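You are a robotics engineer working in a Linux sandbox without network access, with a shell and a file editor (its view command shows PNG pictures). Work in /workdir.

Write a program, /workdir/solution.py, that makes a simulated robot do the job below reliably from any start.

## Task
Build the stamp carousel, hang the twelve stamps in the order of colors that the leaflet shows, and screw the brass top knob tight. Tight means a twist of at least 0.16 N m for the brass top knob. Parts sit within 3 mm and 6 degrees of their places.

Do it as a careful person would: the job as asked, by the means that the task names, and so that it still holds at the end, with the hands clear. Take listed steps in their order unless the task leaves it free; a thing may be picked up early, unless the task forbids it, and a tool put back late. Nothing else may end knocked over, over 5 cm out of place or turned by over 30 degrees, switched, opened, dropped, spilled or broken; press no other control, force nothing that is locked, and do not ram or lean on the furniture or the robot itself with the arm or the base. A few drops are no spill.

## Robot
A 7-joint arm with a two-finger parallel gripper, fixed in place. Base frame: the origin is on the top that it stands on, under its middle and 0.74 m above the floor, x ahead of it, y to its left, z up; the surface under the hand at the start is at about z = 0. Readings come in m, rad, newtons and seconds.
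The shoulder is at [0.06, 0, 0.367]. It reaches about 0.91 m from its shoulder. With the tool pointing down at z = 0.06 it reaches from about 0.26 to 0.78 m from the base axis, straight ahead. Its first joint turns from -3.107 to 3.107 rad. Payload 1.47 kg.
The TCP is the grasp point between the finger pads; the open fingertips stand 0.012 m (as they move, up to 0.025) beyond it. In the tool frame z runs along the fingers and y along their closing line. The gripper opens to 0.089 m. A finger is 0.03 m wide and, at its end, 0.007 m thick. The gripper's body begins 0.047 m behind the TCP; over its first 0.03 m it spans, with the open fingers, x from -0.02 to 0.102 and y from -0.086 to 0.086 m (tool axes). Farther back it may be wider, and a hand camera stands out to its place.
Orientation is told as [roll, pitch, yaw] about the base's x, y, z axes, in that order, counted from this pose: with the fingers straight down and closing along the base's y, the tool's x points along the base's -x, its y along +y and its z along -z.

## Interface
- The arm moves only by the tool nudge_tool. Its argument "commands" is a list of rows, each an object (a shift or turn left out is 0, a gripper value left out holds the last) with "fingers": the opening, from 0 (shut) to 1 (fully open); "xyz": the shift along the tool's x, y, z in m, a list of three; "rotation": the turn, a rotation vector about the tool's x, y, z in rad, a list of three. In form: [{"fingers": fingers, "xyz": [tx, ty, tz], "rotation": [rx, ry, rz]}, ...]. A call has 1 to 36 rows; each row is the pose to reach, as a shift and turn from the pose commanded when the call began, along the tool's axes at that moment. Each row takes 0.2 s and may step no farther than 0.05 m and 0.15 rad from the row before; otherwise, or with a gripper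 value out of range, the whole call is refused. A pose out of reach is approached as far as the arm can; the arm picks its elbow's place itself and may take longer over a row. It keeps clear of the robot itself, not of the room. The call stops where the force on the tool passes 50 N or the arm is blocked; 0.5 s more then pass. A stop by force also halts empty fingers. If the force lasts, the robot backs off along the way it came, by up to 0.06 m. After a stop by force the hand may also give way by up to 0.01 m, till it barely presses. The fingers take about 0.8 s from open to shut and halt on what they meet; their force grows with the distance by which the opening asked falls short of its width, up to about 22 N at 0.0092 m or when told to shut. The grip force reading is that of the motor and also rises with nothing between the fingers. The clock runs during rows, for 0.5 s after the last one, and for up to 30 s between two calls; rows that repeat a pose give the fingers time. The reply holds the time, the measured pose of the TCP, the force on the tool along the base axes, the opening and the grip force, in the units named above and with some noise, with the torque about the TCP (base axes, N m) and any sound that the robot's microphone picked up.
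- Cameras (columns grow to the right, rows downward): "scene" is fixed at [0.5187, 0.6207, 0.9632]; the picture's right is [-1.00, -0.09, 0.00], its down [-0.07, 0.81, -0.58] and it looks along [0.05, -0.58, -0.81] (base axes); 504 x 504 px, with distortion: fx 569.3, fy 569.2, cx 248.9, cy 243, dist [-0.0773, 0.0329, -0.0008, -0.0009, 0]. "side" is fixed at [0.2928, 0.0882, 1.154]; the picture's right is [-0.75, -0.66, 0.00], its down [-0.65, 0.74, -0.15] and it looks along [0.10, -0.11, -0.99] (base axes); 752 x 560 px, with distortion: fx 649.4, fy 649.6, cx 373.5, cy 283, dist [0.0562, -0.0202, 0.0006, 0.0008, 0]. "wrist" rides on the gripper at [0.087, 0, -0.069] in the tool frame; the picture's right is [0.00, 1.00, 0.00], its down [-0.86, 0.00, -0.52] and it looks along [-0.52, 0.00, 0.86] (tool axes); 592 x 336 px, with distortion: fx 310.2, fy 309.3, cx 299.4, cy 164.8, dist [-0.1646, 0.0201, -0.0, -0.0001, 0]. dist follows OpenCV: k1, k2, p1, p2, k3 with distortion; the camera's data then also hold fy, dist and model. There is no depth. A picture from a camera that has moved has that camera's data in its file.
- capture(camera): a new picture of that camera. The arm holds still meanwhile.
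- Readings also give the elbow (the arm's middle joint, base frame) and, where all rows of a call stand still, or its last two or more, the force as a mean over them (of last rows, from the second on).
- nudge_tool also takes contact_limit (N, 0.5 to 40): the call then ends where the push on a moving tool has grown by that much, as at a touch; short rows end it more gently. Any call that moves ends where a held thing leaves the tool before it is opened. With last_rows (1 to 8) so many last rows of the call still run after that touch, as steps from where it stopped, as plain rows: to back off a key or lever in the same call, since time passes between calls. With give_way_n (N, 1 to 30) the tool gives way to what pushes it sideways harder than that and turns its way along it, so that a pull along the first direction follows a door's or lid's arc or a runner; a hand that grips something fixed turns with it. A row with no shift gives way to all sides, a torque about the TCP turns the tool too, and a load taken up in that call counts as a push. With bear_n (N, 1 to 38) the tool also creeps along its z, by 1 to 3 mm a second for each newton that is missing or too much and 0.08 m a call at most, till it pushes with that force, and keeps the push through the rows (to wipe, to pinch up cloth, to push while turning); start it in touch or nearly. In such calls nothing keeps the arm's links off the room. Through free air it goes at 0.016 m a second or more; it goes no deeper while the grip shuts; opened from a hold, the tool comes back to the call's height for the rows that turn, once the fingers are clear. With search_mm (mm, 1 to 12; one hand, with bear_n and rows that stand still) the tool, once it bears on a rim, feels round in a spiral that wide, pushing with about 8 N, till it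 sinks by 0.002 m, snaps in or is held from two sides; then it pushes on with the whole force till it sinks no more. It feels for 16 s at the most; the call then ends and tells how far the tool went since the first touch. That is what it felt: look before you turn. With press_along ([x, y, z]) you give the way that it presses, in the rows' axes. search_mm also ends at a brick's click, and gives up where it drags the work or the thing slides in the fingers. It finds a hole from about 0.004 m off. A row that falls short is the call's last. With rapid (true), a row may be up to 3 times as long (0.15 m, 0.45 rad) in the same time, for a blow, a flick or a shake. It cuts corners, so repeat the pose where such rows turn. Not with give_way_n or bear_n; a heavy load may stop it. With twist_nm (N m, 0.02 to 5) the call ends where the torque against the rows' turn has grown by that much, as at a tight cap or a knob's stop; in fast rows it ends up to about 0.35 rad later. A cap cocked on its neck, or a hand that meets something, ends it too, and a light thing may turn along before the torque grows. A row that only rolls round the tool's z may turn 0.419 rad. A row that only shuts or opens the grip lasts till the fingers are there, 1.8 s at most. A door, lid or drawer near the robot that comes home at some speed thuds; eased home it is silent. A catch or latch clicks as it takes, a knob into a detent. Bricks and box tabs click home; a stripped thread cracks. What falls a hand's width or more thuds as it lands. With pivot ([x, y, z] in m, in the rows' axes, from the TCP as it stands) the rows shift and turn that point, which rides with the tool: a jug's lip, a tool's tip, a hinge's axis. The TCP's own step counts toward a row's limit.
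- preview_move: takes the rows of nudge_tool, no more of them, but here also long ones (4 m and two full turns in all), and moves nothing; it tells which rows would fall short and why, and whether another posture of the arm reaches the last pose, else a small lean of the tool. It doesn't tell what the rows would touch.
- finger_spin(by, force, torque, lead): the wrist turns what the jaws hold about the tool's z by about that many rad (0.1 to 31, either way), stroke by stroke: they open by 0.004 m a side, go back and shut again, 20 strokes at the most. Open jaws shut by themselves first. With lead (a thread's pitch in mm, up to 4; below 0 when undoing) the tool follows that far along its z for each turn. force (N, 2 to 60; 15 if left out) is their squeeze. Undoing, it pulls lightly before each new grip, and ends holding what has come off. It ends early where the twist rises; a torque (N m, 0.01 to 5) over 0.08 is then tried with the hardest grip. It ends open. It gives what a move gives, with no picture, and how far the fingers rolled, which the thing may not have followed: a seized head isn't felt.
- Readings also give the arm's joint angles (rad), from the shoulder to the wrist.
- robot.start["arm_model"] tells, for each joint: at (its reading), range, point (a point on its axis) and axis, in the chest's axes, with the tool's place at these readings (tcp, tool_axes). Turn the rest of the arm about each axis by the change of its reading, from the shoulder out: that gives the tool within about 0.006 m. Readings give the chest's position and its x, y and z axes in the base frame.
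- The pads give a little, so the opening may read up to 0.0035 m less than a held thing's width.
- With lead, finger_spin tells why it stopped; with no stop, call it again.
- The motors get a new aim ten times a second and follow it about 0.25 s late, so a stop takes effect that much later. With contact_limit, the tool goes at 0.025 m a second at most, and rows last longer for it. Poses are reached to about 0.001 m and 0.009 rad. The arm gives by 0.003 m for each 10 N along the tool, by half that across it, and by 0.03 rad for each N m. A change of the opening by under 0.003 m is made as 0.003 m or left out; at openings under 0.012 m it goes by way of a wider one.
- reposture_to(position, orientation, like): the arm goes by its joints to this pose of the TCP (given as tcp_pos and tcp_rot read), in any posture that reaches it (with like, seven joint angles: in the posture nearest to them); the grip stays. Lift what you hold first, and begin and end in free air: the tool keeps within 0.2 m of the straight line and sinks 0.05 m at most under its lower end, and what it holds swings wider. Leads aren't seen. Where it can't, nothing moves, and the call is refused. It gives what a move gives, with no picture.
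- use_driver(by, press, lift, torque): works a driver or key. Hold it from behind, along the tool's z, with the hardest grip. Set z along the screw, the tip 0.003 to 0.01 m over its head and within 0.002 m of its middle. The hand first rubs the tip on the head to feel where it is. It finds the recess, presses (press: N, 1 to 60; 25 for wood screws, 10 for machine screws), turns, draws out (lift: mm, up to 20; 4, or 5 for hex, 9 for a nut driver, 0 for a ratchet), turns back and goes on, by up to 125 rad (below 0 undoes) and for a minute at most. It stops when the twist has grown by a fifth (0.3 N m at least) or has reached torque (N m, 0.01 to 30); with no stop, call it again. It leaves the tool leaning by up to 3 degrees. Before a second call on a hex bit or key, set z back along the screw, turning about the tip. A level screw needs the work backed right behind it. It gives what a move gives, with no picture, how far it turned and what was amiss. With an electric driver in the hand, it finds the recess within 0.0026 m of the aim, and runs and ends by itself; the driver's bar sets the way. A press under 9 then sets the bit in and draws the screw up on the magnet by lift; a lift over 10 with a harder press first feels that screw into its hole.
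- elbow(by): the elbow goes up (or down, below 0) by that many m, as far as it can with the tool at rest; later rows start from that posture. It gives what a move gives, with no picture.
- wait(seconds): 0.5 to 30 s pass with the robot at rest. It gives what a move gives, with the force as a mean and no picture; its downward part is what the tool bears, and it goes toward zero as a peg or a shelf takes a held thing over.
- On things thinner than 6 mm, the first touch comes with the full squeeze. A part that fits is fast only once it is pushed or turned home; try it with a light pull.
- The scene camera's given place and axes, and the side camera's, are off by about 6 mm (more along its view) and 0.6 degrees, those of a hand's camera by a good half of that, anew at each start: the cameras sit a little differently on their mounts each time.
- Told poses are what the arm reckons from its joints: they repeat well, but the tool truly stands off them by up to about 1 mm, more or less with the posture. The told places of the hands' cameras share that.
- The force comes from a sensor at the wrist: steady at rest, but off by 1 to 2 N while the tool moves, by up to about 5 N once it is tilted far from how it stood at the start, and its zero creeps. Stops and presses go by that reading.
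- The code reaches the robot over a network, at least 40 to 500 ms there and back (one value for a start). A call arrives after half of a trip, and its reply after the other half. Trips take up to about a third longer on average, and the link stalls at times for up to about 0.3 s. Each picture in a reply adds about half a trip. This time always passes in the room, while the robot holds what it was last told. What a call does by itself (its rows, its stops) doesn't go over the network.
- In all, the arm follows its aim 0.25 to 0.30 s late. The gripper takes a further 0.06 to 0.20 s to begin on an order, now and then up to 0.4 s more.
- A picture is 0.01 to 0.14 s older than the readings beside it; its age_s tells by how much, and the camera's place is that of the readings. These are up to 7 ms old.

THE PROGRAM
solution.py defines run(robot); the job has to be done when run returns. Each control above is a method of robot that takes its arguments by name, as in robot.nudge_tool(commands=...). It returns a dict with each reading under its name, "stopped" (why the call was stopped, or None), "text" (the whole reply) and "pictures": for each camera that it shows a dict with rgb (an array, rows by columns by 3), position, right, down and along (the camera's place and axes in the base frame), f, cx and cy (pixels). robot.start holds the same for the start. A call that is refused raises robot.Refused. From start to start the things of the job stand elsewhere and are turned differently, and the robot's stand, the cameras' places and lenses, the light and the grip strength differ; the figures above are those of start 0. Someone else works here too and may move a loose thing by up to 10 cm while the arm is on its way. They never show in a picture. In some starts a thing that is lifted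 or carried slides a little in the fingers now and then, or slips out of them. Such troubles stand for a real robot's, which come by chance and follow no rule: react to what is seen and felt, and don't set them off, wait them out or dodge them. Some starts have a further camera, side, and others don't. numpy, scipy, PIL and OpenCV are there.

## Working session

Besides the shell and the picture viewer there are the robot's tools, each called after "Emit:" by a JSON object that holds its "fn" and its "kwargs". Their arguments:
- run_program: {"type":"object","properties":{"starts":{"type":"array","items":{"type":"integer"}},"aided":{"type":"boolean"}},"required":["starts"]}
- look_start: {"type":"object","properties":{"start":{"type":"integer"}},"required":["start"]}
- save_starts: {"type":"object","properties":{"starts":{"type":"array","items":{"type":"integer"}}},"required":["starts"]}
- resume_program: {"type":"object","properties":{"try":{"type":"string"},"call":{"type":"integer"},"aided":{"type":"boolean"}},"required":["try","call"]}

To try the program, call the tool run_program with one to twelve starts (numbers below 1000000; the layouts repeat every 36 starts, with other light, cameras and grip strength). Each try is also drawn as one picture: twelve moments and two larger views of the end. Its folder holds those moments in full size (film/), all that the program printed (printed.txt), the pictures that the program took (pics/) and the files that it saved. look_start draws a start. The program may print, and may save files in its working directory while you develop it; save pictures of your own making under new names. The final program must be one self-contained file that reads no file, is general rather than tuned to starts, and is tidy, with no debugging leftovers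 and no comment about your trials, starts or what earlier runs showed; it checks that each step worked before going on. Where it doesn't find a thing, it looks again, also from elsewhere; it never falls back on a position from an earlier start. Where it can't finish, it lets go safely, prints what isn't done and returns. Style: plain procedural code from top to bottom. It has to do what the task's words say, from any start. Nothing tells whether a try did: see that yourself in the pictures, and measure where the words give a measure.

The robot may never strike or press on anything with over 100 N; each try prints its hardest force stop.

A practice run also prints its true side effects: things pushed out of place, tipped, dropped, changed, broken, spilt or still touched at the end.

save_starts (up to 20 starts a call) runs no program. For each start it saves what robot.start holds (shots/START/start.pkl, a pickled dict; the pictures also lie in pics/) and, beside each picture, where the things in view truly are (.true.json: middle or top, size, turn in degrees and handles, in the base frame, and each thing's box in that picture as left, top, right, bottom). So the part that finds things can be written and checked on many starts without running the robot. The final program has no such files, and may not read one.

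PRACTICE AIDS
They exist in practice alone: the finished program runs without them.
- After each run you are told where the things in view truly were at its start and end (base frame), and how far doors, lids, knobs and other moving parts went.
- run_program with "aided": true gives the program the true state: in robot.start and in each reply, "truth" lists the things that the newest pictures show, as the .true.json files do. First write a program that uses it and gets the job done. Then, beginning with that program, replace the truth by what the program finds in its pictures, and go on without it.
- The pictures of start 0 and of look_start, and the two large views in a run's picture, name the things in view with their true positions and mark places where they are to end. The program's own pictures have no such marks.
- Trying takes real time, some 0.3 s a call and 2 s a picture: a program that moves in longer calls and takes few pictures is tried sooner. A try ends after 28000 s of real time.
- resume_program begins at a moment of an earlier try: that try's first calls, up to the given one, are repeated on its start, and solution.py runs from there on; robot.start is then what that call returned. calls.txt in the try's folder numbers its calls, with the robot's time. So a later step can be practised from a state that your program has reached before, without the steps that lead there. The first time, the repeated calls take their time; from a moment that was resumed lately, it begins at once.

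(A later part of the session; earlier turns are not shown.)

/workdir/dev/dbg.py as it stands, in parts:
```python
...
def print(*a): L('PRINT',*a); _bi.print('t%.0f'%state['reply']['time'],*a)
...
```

```bash
cd /workdir && cat src/f_room.py; cat dev/dbg.py; cat dev/e22.py; cat dev/e25.py
```

```text
# ---------------------------------------------------------------- keeping clear of things

SHOULDER = np.array([0.06, 0.0, 0.367])
ABOVE_LOOSE_THINGS = 0.06
# No camera shows what hangs over the table, so the hand stays as low as the job allows.
HIGHEST_HAND = 0.36


# The edges of the plate that the arm stands on.
ROBOT_PLATE = np.vstack([box_corners([0.138], np.linspace(-0.128, 0.22, 60), [0.07, 0.085, 0.1]),
                         box_corners(np.linspace(-0.135, 0.138, 46), [-0.128, 0.22], [0.07, 0.085, 0.1])])


def hand_blocks(opening):
    """The hand as blocks in the tool frame, each from its lowest to its highest corner; the fingers come first."""
    tip, inner = fingertip(opening), opening / 2
    finger = np.array([[(-0.015, inner, tip - 0.010), (0.015, inner + 0.009, tip)],
                       [(-0.015, inner, tip - 0.045), (0.015, inner + 0.014, tip - 0.008)],
                       [(-0.016, inner, tip - 0.060), (0.016, inner + 0.028, tip - 0.037)],
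                       [(-0.020, inner, -0.077), (0.020, 0.055 + 0.35 * opening, tip - 0.05)]])
    body = np.array([[(-0.022, -0.05, -0.077), (0.022, 0.05, -0.047)], [(-0.03, -0.05, -0.11), (0.03, 0.05, -0.077)],
                     [(-0.04, -0.05, -0.17), (0.04, 0.05, -0.11)], [(-0.057, -0.016, -0.122), (-0.03, 0.016, -0.085)],
                     [(0.06, -0.023, -0.10), (0.102, 0.023, -0.067)], [(0.03, -0.023, -0.13), (0.112, 0.023, -0.085)],
                     [(-0.05, -0.05, -0.21), (0.05, 0.05, -0.17)], [(-0.085, -0.085, -0.31), (0.085, 0.085, -0.21)]])
    return np.vstack([np.stack([finger, np.sort(finger * (1, -1, 1), 1)], 1).reshape(-1, 2, 3), body])


def hand_corners(p, R, blocks):
    return p + np.where(box_corners(*[(0, 1)] * 3)[None], blocks[:, 1:], blocks[:, :1]).reshape(-1, 3) @ R.T


def things_at(*places):
    return [thing for thing in state['things'] if thing['where'] in places]


def in_sight():
    """Everything that is known to stand on the table."""
    return things_at('table', 'stand', 'rack') + [state['stand']] * (state['stand'] is not None)


def cloud(things):
    return np.vstack([thing['p'] + SURFACES[thing['kind']] @ thing['R'].T for thing in things] + [np.zeros((0, 3))])


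def obstacles(but=()):
    things = in_sight() + [state['leaflet']] * (state['leaflet'] is not None)
    return np.vstack([cloud([thing for thing in things if not any(thing is other for other in but)]), ROBOT_PLATE])


def wrist_at(p, R):
    return p - 0.247 * R[:, 2]


def room_to_forearm(p, R, points):
    """The gap between points and the wrist and forearm, with the elbow up."""
    wrist = wrist_at(p, R)
    reach = wrist - 0.07 * heading(azimuth(wrist)) - SHOULDER
    length = np.clip(np.linalg.norm(reach), 0.1, 0.645)
    bend = np.arccos((0.298 ** 2 + length ** 2 - 0.351 ** 2) / (0.596 * length))
    slope = np.arctan2(reach[2], np.hypot(reach[0], reach[1])) + bend
    forearm = SHOULDER + 0.298 * (np.cos(slope) * heading(azimuth(wrist)) + np.sin(slope) * UP) - wrist
    tall = points[points[:, 2] > wrist[2] - 0.15] - wrist
    share = np.clip(tall @ forearm / (forearm @ forearm), 0, 0.7)
    return np.min(np.linalg.norm(tall - np.outer(share, forearm), axis=1) - 0.09, initial=0.1)


def room(p, R, opening, points, held=None):
    """The gap between points and the arm at a pose, with what it holds; at most 0.1."""
    local = (points - p) @ R
    local = local[np.all((local > (-0.2, -0.2, -0.36)) & (local < (0.2, 0.2, 0.16)), 1)]
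    gaps = [room_to_forearm(p, R, points)]
    if len(local):
        gaps += [np.sqrt((np.maximum(np.maximum(low - local, local - high), 0) ** 2).sum(1).min())
                 for low, high in hand_blocks(opening)]
        if held is not None:
            own = (local - middle_of(held)) @ held['R']
            gaps.append(np.hypot(np.maximum(np.hypot(own[:, 0], own[:, 1]) - RADII[held['kind']], 0),
                                 np.maximum(np.abs(own[:, 2]) - HEIGHTS[held['kind']] / 2, 0)).min())
    return min(gaps)


def room_to_walls(p, R, opening):
    """The gap between the hand and the table, or the walls that may stand behind the leaflet and at its far end."""
    corners = hand_corners(p, R, hand_blocks(opening)[4:])
    gaps = [corners[:, 2].min() - 0.006]
    leaflet = state['leaflet']
    if leaflet is not None:
        local = (corners - leaflet['p']) @ leaflet['R']
        away = -np.sign((state['stand']['p'] - leaflet['p']) @ leaflet['R'][:, 0])
        gaps += [0.165 - local[:, 1].max(), 0.235 - (away * local[:, 0]).max()]
    return min(gaps)


def within_reach(p, R):
    wrist = wrist_at(p, R) - SHOULDER
    along = wrist @ R[:, 2]
    return (np.hypot(along, np.linalg.norm(wrist - along * R[:, 2]) - 0.076) < 0.638
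            and np.hypot(wrist[0], wrist[1]) > 0.215
            and p[2] < HIGHEST_HAND + 0.001 and 0.7 - 2 * np.pi < to_arm(p, R)[3] < -0.28
            and all(np.linalg.norm(wrist_at(p, R) - place) > 0.05 for place in state['blocked']))


def cramp(p, R):
    """By how much the wrist is so near the shoulder that the elbow has to swing out."""
    wrist = wrist_at(p, R)
    return max(0.215 + 0.35 * (wrist[2] - 0.33) - radius_of(wrist),
               0.175 - np.hypot(radius_of(wrist) - 0.076, wrist[2] - SHOULDER[2]), 0)


def best_plan(plans, points, held=None):
    """The plan with the best mix of a low cost and room for the arm; None if none can be carried out.

    A plan has a 'cost', the 'poses' that it goes through and the fingers' 'opening'."""
    best, lowest = None, np.inf
    for plan in sorted(plans, key=lambda plan: plan['cost']):
        if plan['cost'] < lowest and all(within_reach(*pose) for pose in plan['poses']):
            gap = min(min(room(*pose, plan['opening'], points, held), room_to_walls(*pose, plan['opening']))
                      for pose in plan['poses'])
            cramped = max(cramp(*pose) for pose in plan['poses'])
            total = plan['cost'] + 0.03 / np.clip(gap, 0.001, 0.03) - 1 + 50 * cramped
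            if gap > 0.002 and total < lowest:
                best, lowest = dict(plan, room=gap), total
    return best


def lowest_point(p, R, opening, held):
    heights = hand_corners(p, R, hand_blocks(opening))[:, 2]
    if held is not None:
        heights = np.r_[heights, p[2] + cloud([held]) @ R[2]]
    return heights.min()


def route(p, R, opening=None):
    """Stations in arm terms from here to a pose, raised as far as it takes to pass over what is in the way."""
    held, points, opening = holding(), obstacles(), max(state['reply']['gripper_width'], opening or 0)
    floor = ABOVE_LOOSE_THINGS if state['stand'] is not None and state['stand']['where'] == 'table' else ROD_TOP
    stations = np.linspace(here_in_arm(), to_arm(p, R), 13)
    for c in stations:
        c[2] += max(floor + 0.02 - lowest_point(*from_arm(c), opening, held), 0)
        while c[2] < HIGHEST_HAND and room(*from_arm(c), opening, points, held) < 0.025:
            c[2] = min(c[2] + 0.015, HIGHEST_HAND)
    heights = np.max([np.r_[stations[1:, 2], 0], stations[:, 2], np.r_[0, stations[:-1, 2]]], 0)
    stations[:, 2] = np.minimum(np.maximum.accumulate(heights), np.maximum.accumulate(heights[::-1])[::-1])
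    return stations


def follow_route(robot, p, R, opening=None):
    """Goes up, round the arm's axis and down to a pose; tells whether it got there."""
    stations, step = route(p, R, opening), 0.042 if holding() is None else 0.032
    here, first, last = (state['p'], state['R']), from_arm(stations[0]), from_arm(stations[-1])
    poses = straight(here, first, step) * bool(first[0][2] > here[0][2] + 0.002) + through(stations, step)
    return follow(robot, poses + straight(last, (p, R), step) * bool(last[0][2] > p[2] + 0.0005), opening)


def restore_posture(robot, p, R):
    """Brings the elbow back over the line from the shoulder to the hand, before the way to a pose."""
    line(robot, [*state['p'][:2], min(route(p, R)[0, 2] + 0.025, HIGHEST_HAND)])
    if abs(note(robot.elbow(by=0.3))['joint angles'][2]) > 1.2:
        # A shoulder that has turned right round swings the hand as it turns back, least so with the upper arm upright.
        bearing = azimuth(p if state['stand'] is None else state['stand']['p'])
        follow_route(robot, *from_arm([bearing, 0.453, 0.34, np.clip(here_in_arm()[3], -5, -1), 0, 0]))
        note(robot.elbow(by=0.3))
    c = here_in_arm()
    try:
        note(robot.reposture_to(position=state['reply']['tcp_pos'], orientation=state['reply']['tcp_rot'],
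                                like=[float(c[0]), -0.2, 0.0, 2.3, 0.0, 1.0, float(np.clip(-np.pi - c[3], -3, 3))]))
    except robot.Refused:
        pass
    check_grip()


def try_travel(robot, p, R, opening=None):
    """Takes the hand to a pose, with the elbow up; tells whether the arm could reach it."""
    for attempt in range(3):
        if abs(state['reply']['joint angles'][2]) > 0.7 or attempt > 0:
            restore_posture(robot, p, R)
        if follow_route(robot, p, R, opening):
            return True
        if state['reply']['stopped']:
            break
    state['blocked'] = state['blocked'][-2:] + [wrist_at(p, R)]
    if state['reply']['stopped']:
        raise RuntimeError(f"the arm was stopped on its way: {state['reply']['stopped']}")
    return False


def travel(robot, p, R, opening=None):
    if not try_travel(robot, p, R, opening):
        raise RuntimeError("the arm can't get to where it has to be")

# ---- debugging wrapper (development only)
import pickle as _pk, time as _time, traceback as _tb, builtins as _bi
np.set_printoptions(precision=4,suppress=True,linewidth=220)
_log=open('log.txt','w',buffering=1); _depth=[0]
def L(*a): _bi.print(*a,file=_log)
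def print(*a): L('PRINT',*a); _bi.print('t%.0f'%state['reply']['time'],*a)
def _short(a):
    if isinstance(a,dict) and 'kind' in a: return '%s@%s'%(a.get('name',a['kind']),np.round(a['p'],4))
    if isinstance(a,dict) and 'poses' in a: return str({k:round(float(v),3) for k,v in a.items() if k not in('poses','thing')})
    if isinstance(a,(float,np.floating)): return '%.4f'%a
    if isinstance(a,(str,int,bool)): return str(a)
    if isinstance(a,np.ndarray) and a.size<=3: return str(a)
    return ''
def _trace(name):
    f=globals()[name]
    def g(*a,**k):
        L('>'*(_depth[0]+1),name,*[s for s in map(_short,a) if s]); _depth[0]+=1; old=state.get('tag'); state['tag']=name
        try: r=f(*a,**k)
        finally: _depth[0]-=1; state['tag']=old
        notes=[(key,state.pop(key)) for key in list(state) if key.endswith(' seen') or key=='in hand']
        if notes or _short(r): L('<'*(_depth[0]+1),name,_short(r),*['%s: %s'%(k,' '.join(map(_short,v))) for k,v in notes])
        if name in('survey','read_leaflet'): L(*[_short(t)+' m%.2f'%t.get('match',0) for t in state['things']+[state['stand'],state['leaflet']]]); L('mount',state['mount']['p']-state['told']['p'],Rotation.from_matrix(state['told']['R'].T@state['mount']['R']).as_rotvec())
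        return r
    globals()[name]=g
for _n in 'survey look_round measure_rod read_leaflet hunt plan_grasp pick lift release put_down thread lower_to_seat see_rack insert_stamp take_hung_stamp inspect_slot seat_stamp is_on_its_seat has_stayed find_stand screw_on see_knob restore_posture let_go check_stamps'.split()+globals().get('_MORE',[]):
    if _n in globals(): _trace(_n)
def _plain(t): return {k:v for k,v in t.items() if k!='rack'}
_CAP=globals().get('_CAP',260)
def _held_truth(r):
    h=holding(); T=r.get('truth')
    if h is None or not T: return ''
    m=middle_of(in_world(h)); t=min(T,key=lambda t:np.linalg.norm(t['centre']-m)); d=t['centre']-m
    return 'true-held %s world %s tool %s %s'%(t['name'],d,state['R'].T@d,{k:v for k,v in t.items() if k not in('name','centre','box')}) if np.linalg.norm(d)<0.03 else ''
class Spy:
    def __init__(s,r): s.r=r; s.start=r.start; s.Refused=r.Refused; s.n=0; s.k=0; s.truth=r.start.get('truth')
    def __getattr__(s,name):
        f=getattr(s.r,name)
        def g(**kw):
            try: r=f(**kw)
            except s.Refused as e: L('   REFUSED',name,e); raise
            s.n+=1
            if name=='capture':
                for c,p in r['pictures'].items():
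                    p=dict(p); p['w']=state['reply']['gripper_width']; p['truth']=r.get('truth'); p['tag']=state.get('tag',''); p['n']=s.n; p['mount']=dict(state.get('mount',{})); p['told']=state.get('told'); p['camera']=c
                    p['things']=[_plain(t) for t in state['things']]; p['stand']=state['stand']; p['leaflet']=state['leaflet']; p['rgb']=cv2.imencode('.png',p['rgb'])[1]
                    s.k+=1; _pk.dump(p,open('v%03d.pkl'%s.k,'wb')); L('   [%d] picture v%03d %s'%(s.n,s.k,c),_held_truth(r))
                    if s.k>_CAP: raise MemoryError('picture cap')
            else:
                ex=[l[:150] for l in r['text'].split('\n') if l.split(':')[0] not in ('time','tcp_pos','tcp_rot','contact_force','moment','gripper_width','gripper_force','joint angles','elbow','chest position','chest axes',"joints allow a turn about the tool's z of",'mean force')]
                ex=[l.replace('the force on the tool changed by as much as was asked; the commanded pose now lies on the row\'s line, as far along as the tool got','touch') for l in ex]
                L('   [%d] %s%s t%.0f'%(s.n,name[:5],len(kw.get('commands',[])),r['time']),r['tcp_pos'],np.round(r['tcp_rot'],2).tolist(),'F',r['contact_force'],'w',r['gripper_width'],'q',np.round(r['joint angles'],1).tolist(),*ex)
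                if 'heard' in r['text']: _bi.print('t%.0f'%r['time'],[l for l in ex if 'heard' in l])
            return r
        return g
_run=run
def run(robot):
    try: _run(Spy(robot))
    except Exception: L(_tb.format_exc()); _bi.print(_tb.format_exc()[-500:])

# ---- experiment: let parts go on purpose, to practise the recovery
import random as _random
_CAP=420
_MORE=['fetch','part_in_the_way']
_ODDS={'stamp':0.05,'knob':0.3,'large rack':0.7,'small rack':0.8,'dish':0.8}
_inj={'done':set(),'armed':None}
_lift0,_follow0=lift,follow
def lift(robot):
    h=holding(); rnd=_inj.setdefault('rng',_random.Random(int(state['stand']['p'][0]*1e3)+23))
    _inj['armed']=None
    if id(h) not in _inj['done']:
        _inj['done'].add(id(h))
        if rnd.random()<_ODDS.get(h['kind'],0.15): _inj['armed']=rnd.choice([rnd.randint(6,12),rnd.randint(6,16),rnd.randint(6,24)])
    _lift0(robot)
def follow(robot,poses,opening=None,**options):
    n=_inj['armed']
    if n is not None and holding() is not None and state.get('tag') not in ('seat_stamp','lower_to_seat','put_down'):
        if n<=len(poses):
            _inj['armed']=None; h=holding()
            _follow0(robot,poses[:n],opening,**options)
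            print('DROP',h['name'],np.round(in_world(h)['p'],3))
            set_fingers(robot,GRIPS[h['kind']][0]+0.012); set_fingers(robot,0); check_grip()
            return _follow0(robot,poses[n:],opening,**options)
        _inj['armed']-=len(poses)
    return _follow0(robot,poses,opening,**options)


# ---- experiment: the hand itself shifts the stand, or takes a hung stamp out, to practise the checks
_CAP=420
_MORE=['fetch','part_in_the_way']
_inj={}
_mode=lambda: int(round(_inj.setdefault('x',state['homes'][0]['p'][0])*1e3))%3
_has_stayed0,_check0=has_stayed,check_stamps
def has_stayed(robot):
    kind=holding()['kind']
    if kind==('large rack','small rack','dish')[_mode()] and 'moved' not in _inj:
        _inj['moved']=True
        state['stand']['p']=state['stand']['p']+0.02*heading(_inj['x']*977); arrange()
        print('BELIEF SHIFTED with',kind)
    return _has_stayed0(robot)
def check_stamps(robot,rack):
    if rack['kind']==('small rack','large rack','none')[_mode()] and 'out' not in _inj:
        _inj['out']=True
        s=stamp_at_hand(stamps_of(rack),working_side(rack)+0.3); print('TAKE OUT',s['name'])
        take_hung_stamp(robot,s)
        line(robot,*hanging_pose(s,rack,slot_angle(s),0,0.01),step=0.004); line(robot,*hanging_pose(s,rack,slot_angle(s),0.037,0.01),step=0.004)
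        put_down(robot); print('now at',s['p'])
        s.update(where='rack',checked=True); arrange()
    return _check0(robot,rack)
```

```bash
cd /workdir && ls runs | tail -50 | tr '\n' ' '; echo; cat dev/margins.py; cat dev/t15.py | head -40; cat dev/v.py | head -60; cat dev/ed.py
```

```text
018_start12 018_start2 018_start20 018_start30 018_start32 018_start34 018_start4 018_start53 018_start63 018_start8 019_start100 019_start101 019_start102 019_start103 019_start104 019_start105 019_start106 019_start107 019_start108 019_start109 019_start110 019_start111 020_start0 020_start1 021_start13 021_start15 021_start17 021_start21 021_start23 021_start26 021_start3 021_start5 021_start7 021_start9 022_start23 023_start110 023_start17 023_start23 023_start28 023_start45 023_start59 024_start17 025_start12 025_start13 025_start17 025_start22 025_start23 025_start28 025_start4 025_start6 
import sys,re,glob,collections,numpy as np
vals=collections.defaultdict(list); cnt=collections.Counter()
for d in sorted(glob.glob('runs/%s_start*'%sys.argv[1])):
    txt=open(d+'/log.txt').read()
    for key in ('rod seen','stand seen','part seen','on seat seen','head seen','large rack seen','small rack seen','knob seen'):
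        for m in re.finditer(r'(?<![a-z] )'+key+r': ([-\d.]+)' if key in('seat seen',) else key+r': ([-\d.]+)',txt): vals[key].append((float(m.group(1)),d[-3:]))
    for m in re.finditer(r'(?<!on )seat seen: ([-\d.]+)',txt): vals['seat'].append((float(m.group(1)),d[-3:]))
    print(d,{k:len(re.findall(r'> %s'%k,txt)) for k in('hunt','put_down','take_hung_stamp','find_stand','restore_posture','measure_rod')},'refused',txt.count('REFUSED'),'out of reach',txt.count('out of reach'),'maxF',max(np.linalg.norm(eval(f)) for f in re.findall(r' F (\[[^\]]*\])',txt)).round(1))
for k,v in vals.items():
    v.sort(); print(k,len(v),'low',v[:5],'median',v[len(v)//2][0],'high',v[-1])
import os; os.chdir("/workdir"); from v import *
import time
def restore(v):
    p=v['pic']; state.update(things=p['things'],stand=p['stand'],leaflet=p['leaflet'],told=p['told'],mount=p['mount'],p=v['tool_p'],R=v['tool_R'],homes=[],blocked=[])
    for t in p['things']:
        if 'slot' in t: t['rack']=part('large rack' if 'large' in t['name'] else 'small rack')
if __name__=='__main__':
    vs=views_of('013_start10',(66,67)); restore(vs[0]); t0=time.time()
    f=settle(vs,carousel(),carried(),0.008); print(f['match'],f['p']-state['stand']['p'],time.time()-t0)
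    vs=views_of('013_start10',(68,69)); t0=time.time(); state['stand']['p']+=(0.05,0.03,0); arrange()
    found=candidates(vs,carousel(),0.12,0.006,4,np.arange(-np.pi,np.pi,np.pi/24)); fit(vs,found,FLAT_TURNING,reaches=(6,4,3,2,1.5)); print([(f['p'],f['match'],wrap(yaw_of(f)-yaw_of(state['stand']))) for f in found],time.time()-t0)
    v=views_of('013_start0',(62,))[0]; restore(v); rack=part('small rack'); t0=time.time()
    hung=[s for s in things_at('rack') if s['rack'] is rack]; others=[t for t in in_sight() if t is not rack and not any(t is s for s in hung)]+carried()
    f=settle([v],together(rack,hung),others,0.006); print(f['match'],f['p']-rack['p'],yaw_of(f),yaw_of(rack),time.time()-t0)
    v=views_of('013_start1',(20,))[0]; restore(v); s=[t for t in state['things'] if t['kind']=='long sleeve' and not is_upright(t)][0]
    pl=plan_grasp(s,[]); print({k:x for k,x in pl.items() if k!='poses'})
    for lean in (-0.95,-0.85,-0.75,-0.65):
        h=in_tool(s,*grasp_pose(s,-1.23,lean)); p,R=carrying_pose(h,0.022*UP,0); print(lean,lean_of(h),suits(h),p,hand_corners(p,R,hand_blocks(0.02)[:2])[:,2].min(),room(p,R,0.02,SURFACES['stand']), room(*grasp_pose(s,-1.38,lean),0.038,obstacles([s])))
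import sys,pickle,glob; sys.path.insert(0,'/workdir')
import tools as TL
for f in sorted(glob.glob('/workdir/src/*.py')): exec(compile(open(f).read(),f,'exec'))
np.set_printoptions(precision=4,suppress=True,linewidth=200)
R0=np.diag([-1.,1,-1])
def loadv(f):
    p=pickle.load(open(f,'rb'))
    if p['rgb'].ndim<3: p['rgb']=cv2.imdecode(p['rgb'],1)
    return p
def mount_of(s):
    d=TL.load(s); o,A=told_camera(d['pictures']['wrist']); R=Rotation.from_euler('xyz',d['tcp_rot']).as_matrix()@R0
    return dict(p=R.T@(o-d['tcp_pos']),R=R.T@A,slack=10)
def view_of(pic,told,mount,w=None):
    if isinstance(pic,str): pic=loadv(pic)
    v=hand_view(pic,told,mount,pic.get('w',0.0888) if w is None else w); v['pic']=pic; return v
def views_of(run,ids,mount=None):
    d='/workdir/runs/'+run; out=[]
    for i in ids:
        p=loadv(f'{d}/v{i:03d}.pkl'); out.append(view_of(p,p['told'],mount or p['mount']))
    return out
def overlay(view,things,k=3,others=(),box=None,gain=1.0):
    im=cv2.resize(np.clip(view['rgb']*gain,0,255).astype(np.uint8),None,fx=k,fy=k,interpolation=cv2.INTER_CUBIC)
    e=cv2.morphologyEx(cv2.resize(view['free'].astype(np.uint8),None,fx=k,fy=k,interpolation=cv2.INTER_NEAREST),cv2.MORPH_GRADIENT,np.ones((2,2),np.uint8))>0
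    im[e]=(0,255,255)
    allp=[]
    for t in things:
        pts,n=outline(view,t,others); px=project(view,pts); ok=is_free(view,px); px=px[ok]; allp.append(px)
        for u in px: cv2.circle(im,tuple(np.round((u+.5)*k-.5).astype(int)),0 if k<3 else 1,(0,255,0),-1)
    if box=='auto':
        a=np.vstack(allp); 
        if len(a)==0: return im[:10,:10]
        lo=np.maximum(a.min(0)-12,0); hi=a.max(0)+12; box=(*lo.astype(int),*hi.astype(int))
    if box is not None: im=im[box[1]*k:box[3]*k,box[0]*k:box[2]*k]
    return im
XY=np.array([.02,.02,0,0,0,0]); XYA=np.array([.02,.02,0,0,0,.2]); MF=np.array([.003,.003,.004,.006,.006,.006])
KIND={'carousel stand':'stand','large stamp rack':'large rack','small stamp rack':'small rack'}
def truth_of(views):
    out=[]
    for v in views:
        for t in v['pic'].get('truth') or []:
            if not any(o['name']==t['name'] and np.allclose(o['centre'],t['centre'],atol=3e-3) for o in out): out.append(t)
    return out
def nearest_true(T,p):
    d=[np.linalg.norm((np.array(t['centre'])-p)[:2]) for t in T]; k=int(np.argmin(d)); return T[k]['name'],d[k]
SET=[0,1,2,4,5,8,11,12,13,18,20,34]
def survey_set(s,run='011'):
    p=pickle.load(open(f'runs/{run}_start{s}/v001.pkl','rb')); m=dict(p['mount'])
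    vs=[view_of(f'runs/{run}_start{s}/v{i:03d}.pkl',p['told'],m) for i in range(1,12)]
    return vs,truth_of(vs),m
def true_things(T):
    out=[]
    for t in T:
        k=KIND.get(t['name'],'stamp' if t['name'].endswith('stamp') else t['name']); c=t['centre']
        out.append(dict(make_thing(k,[c[0],c[1],0 if k=='stand' else .004]),name=t['name']))
    return out
def sub(f,a,b,n=1):
    f='/workdir/'+f; s=open(f).read(); assert s.count(a)==n,(f,a[:60],s.count(a)); open(f,'w').write(s.replace(a,b))
def cut(f,a,b,new):
    f='/workdir/'+f; s=open(f).read(); i=s.index(a); j=s.index(b,i+1) if b else len(s); open(f,'w').write(s[:i]+new+s[j:])
```

```bash
cd /workdir && python - <<'E'
import glob,re
rows=[]
for f in sorted(glob.glob('runs/0[12]*/log.txt')):
    if int(f[5:8])<16: continue
    name=None
    for l in open(f):
        if '> inspect_slot' in l: name=l.split('inspect_slot')[1].split('@')[0].strip()
        m=re.search(r'head seen: (\S+) \[(.*?)\] (\S+) (\S+)',l)
        if m: rows.append((float(m[1]),float(m[3]),f[5:18],name,m[2]))
print(len(rows))
rows.sort()
for r in rows[:40]: print(r)
print()
for r in sorted(rows,key=lambda r:r[0]+r[1])[:25]: print(round(r[0]+r[1],2),r)
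E
```

```text
784
(0.2035, 0.2919, '017_start35/l', 'stamp for slot 6 of the large rack', '0.0007 0.0059 0.    ')
(0.204, 0.2936, '018_start8/lo', 'stamp for slot 2 of the large rack', '0.0084 0.0046 0.    ')
(0.2049, 0.3349, '018_start8/lo', 'stamp for slot 2 of the large rack', ' 0.0113 -0.0077  0.    ')
(0.2122, 0.3083, '018_start8/lo', 'stamp for slot 2 of the large rack', '0.0085 0.0045 0.    ')
(0.2141, 0.2917, '018_start8/lo', 'stamp for slot 2 of the large rack', '0.0081 0.0048 0.    ')
(0.2205, 0.2691, '017_start35/l', 'stamp for slot 6 of the large rack', '0.0084 0.006  0.    ')
(0.2238, 0.4677, '018_start2/lo', 'stamp for slot 4 of the small rack', '0.0146 0.0074 0.    ')
(0.2304, 0.3432, '017_start33/l', 'stamp for slot 6 of the large rack', ' 0.012  -0.0081  0.    ')
(0.2308, 0.3048, '017_start33/l', 'stamp for slot 8 of the large rack', '0.0075 0.0048 0.    ')
(0.2343, 0.3257, '025_start6/lo', 'stamp for slot 4 of the large rack', '0.0141 0.0047 0.    ')
(0.2359, 0.3162, '017_start33/l', 'stamp for slot 5 of the large rack', ' 0.0088 -0.008   0.    ')
(0.2374, 0.3037, '018_start8/lo', 'stamp for slot 2 of the large rack', ' 0.0091 -0.0078  0.    ')
(0.2428, 0.2452, '017_start35/l', 'stamp for slot 6 of the large rack', '0.0085 0.0062 0.    ')
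(0.2461, 0.3198, '021_start7/lo', 'stamp for slot 4 of the large rack', '0.0072 0.0057 0.    ')
(0.2475, 0.4203, '025_start4/lo', 'stamp for slot 2 of the large rack', '0.0161 0.0061 0.    ')
(0.25, 0.2946, '017_start35/l', 'stamp for slot 6 of the large rack', '0.008  0.0066 0.    ')
(0.2746, 0.3397, '017_start35/l', 'stamp for slot 6 of the large rack', '0.0086 0.0063 0.    ')
(0.2756, 0.2925, '025_start22/l', 'stamp for slot 2 of the large rack', '0.0092 0.0053 0.    ')
(0.2768, 0.441, '021_start21/l', 'stamp for slot 3 of the large rack', '0.009 0.006 0.   ')
(0.3728, 0.2463, '025_start12/l', 'stamp for slot 3 of the small rack', '0.0084 0.0049 0.    ')
(0.546, 0.7238, '025_start28/l', 'stamp for slot 2 of the small rack', '-0.0013  0.0001  0.    ')
(0.5746, 0.6289, '025_start28/l', 'stamp for slot 4 of the small rack', '-0.0007 -0.0005  0.    ')
(0.5867, 0.5862, '018_start2/lo', 'stamp for slot 2 of the small rack', '-0.0006 -0.0005  0.    ')
(0.6461, 0.6791, '016_start55/l', 'stamp for slot 4 of the small rack', '-0.0009 -0.0008  0.    ')
(0.6476, 0.6098, '019_start106/', 'stamp for slot 2 of the small rack', '0.001  0.0002 0.    ')
(0.6499, 0.5394, '021_start15/l', 'stamp for slot 2 of the small rack', '-0.0001 -0.0001  0.    ')
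(0.676, 0.3955, '017_start32/l', 'stamp for slot 2 of the small rack', '-0.0003  0.      0.    ')
(0.6797, 0.5179, '019_start110/', 'stamp for slot 2 of the small rack', '-0.0007 -0.0005  0.    ')
(0.6882, 0.4485, '017_start55/l', 'stamp for slot 2 of the small rack', '-0.0004  0.      0.    ')
(0.6889, 0.4892, '021_start9/lo', 'stamp for slot 2 of the small rack', '-0.001  -0.0006  0.    ')
(0.6895, 0.7392, '019_start102/', 'stamp for slot 2 of the small rack', '0.0003 0.0003 0.    ')
(0.6898, 0.6166, '018_start30/l', 'stamp for slot 2 of the small rack', '-0.0005  0.0006  0.    ')
(0.6928, 0.6772, '018_start12/l', 'stamp for slot 2 of the small rack', ' 0.0011 -0.0006  0.    ')
(0.6954, 0.5933, '019_start100/', 'stamp for slot 2 of the small rack', '-0.0005  0.0003  0.    ')
(0.6973, 0.6228, '025_start22/l', 'stamp for slot 2 of the small rack', '0.0012 0.0009 0.    ')
(0.6983, 0.5038, '021_start26/l', 'stamp for slot 2 of the small rack', '0.0005 0.0002 0.    ')
(0.6984, 0.598, '016_start55/l', 'stamp for slot 2 of the small rack', ' 0.0002 -0.0003  0.    ')
(0.7037, 0.5169, '021_start21/l', 'stamp for slot 2 of the small rack', '0.0019 0.0002 0.    ')
(0.7055, 0.6555, '016_start45/l', 'stamp for slot 2 of the small rack', ' 0.0023 -0.0006  0.    ')
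(0.7094, 0.6129, '019_start109/', 'stamp for slot 2 of the small rack', '-0.0009  0.0003  0.    ')

0.49 (0.2428, 0.2452, '017_start35/l', 'stamp for slot 6 of the large rack', '0.0085 0.0062 0.    ')
0.49 (0.2205, 0.2691, '017_start35/l', 'stamp for slot 6 of the large rack', '0.0084 0.006  0.    ')
0.5 (0.2035, 0.2919, '017_start35/l', 'stamp for slot 6 of the large rack', '0.0007 0.0059 0.    ')
0.5 (0.204, 0.2936, '018_start8/lo', 'stamp for slot 2 of the large rack', '0.0084 0.0046 0.    ')
0.51 (0.2141, 0.2917, '018_start8/lo', 'stamp for slot 2 of the large rack', '0.0081 0.0048 0.    ')
0.52 (0.2122, 0.3083, '018_start8/lo', 'stamp for slot 2 of the large rack', '0.0085 0.0045 0.    ')
0.54 (0.2308, 0.3048, '017_start33/l', 'stamp for slot 8 of the large rack', '0.0075 0.0048 0.    ')
0.54 (0.2049, 0.3349, '018_start8/lo', 'stamp for slot 2 of the large rack', ' 0.0113 -0.0077  0.    ')
0.54 (0.2374, 0.3037, '018_start8/lo', 'stamp for slot 2 of the large rack', ' 0.0091 -0.0078  0.    ')
0.54 (0.25, 0.2946, '017_start35/l', 'stamp for slot 6 of the large rack', '0.008  0.0066 0.    ')
0.55 (0.2359, 0.3162, '017_start33/l', 'stamp for slot 5 of the large rack', ' 0.0088 -0.008   0.    ')
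0.56 (0.2343, 0.3257, '025_start6/lo', 'stamp for slot 4 of the large rack', '0.0141 0.0047 0.    ')
0.57 (0.2461, 0.3198, '021_start7/lo', 'stamp for slot 4 of the large rack', '0.0072 0.0057 0.    ')
0.57 (0.2756, 0.2925, '025_start22/l', 'stamp for slot 2 of the large rack', '0.0092 0.0053 0.    ')
0.57 (0.2304, 0.3432, '017_start33/l', 'stamp for slot 6 of the large rack', ' 0.012  -0.0081  0.    ')
0.61 (0.2746, 0.3397, '017_start35/l', 'stamp for slot 6 of the large rack', '0.0086 0.0063 0.    ')
0.62 (0.3728, 0.2463, '025_start12/l', 'stamp for slot 3 of the small rack', '0.0084 0.0049 0.    ')
0.67 (0.2475, 0.4203, '025_start4/lo', 'stamp for slot 2 of the large rack', '0.0161 0.0061 0.    ')
0.69 (0.2238, 0.4677, '018_start2/lo', 'stamp for slot 4 of the small rack', '0.0146 0.0074 0.    ')
0.72 (0.2768, 0.441, '021_start21/l', 'stamp for slot 3 of the large rack', '0.009 0.006 0.   ')
1.07 (0.676, 0.3955, '017_start32/l', 'stamp for slot 2 of the small rack', '-0.0003  0.      0.    ')
1.14 (0.6882, 0.4485, '017_start55/l', 'stamp for slot 2 of the small rack', '-0.0004  0.      0.    ')
1.17 (0.5867, 0.5862, '018_start2/lo', 'stamp for slot 2 of the small rack', '-0.0006 -0.0005  0.    ')
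1.18 (0.6889, 0.4892, '021_start9/lo', 'stamp for slot 2 of the small rack', '-0.001  -0.0006  0.    ')
1.19 (0.6499, 0.5394, '021_start15/l', 'stamp for slot 2 of the small rack', '-0.0001 -0.0001  0.    ')
```

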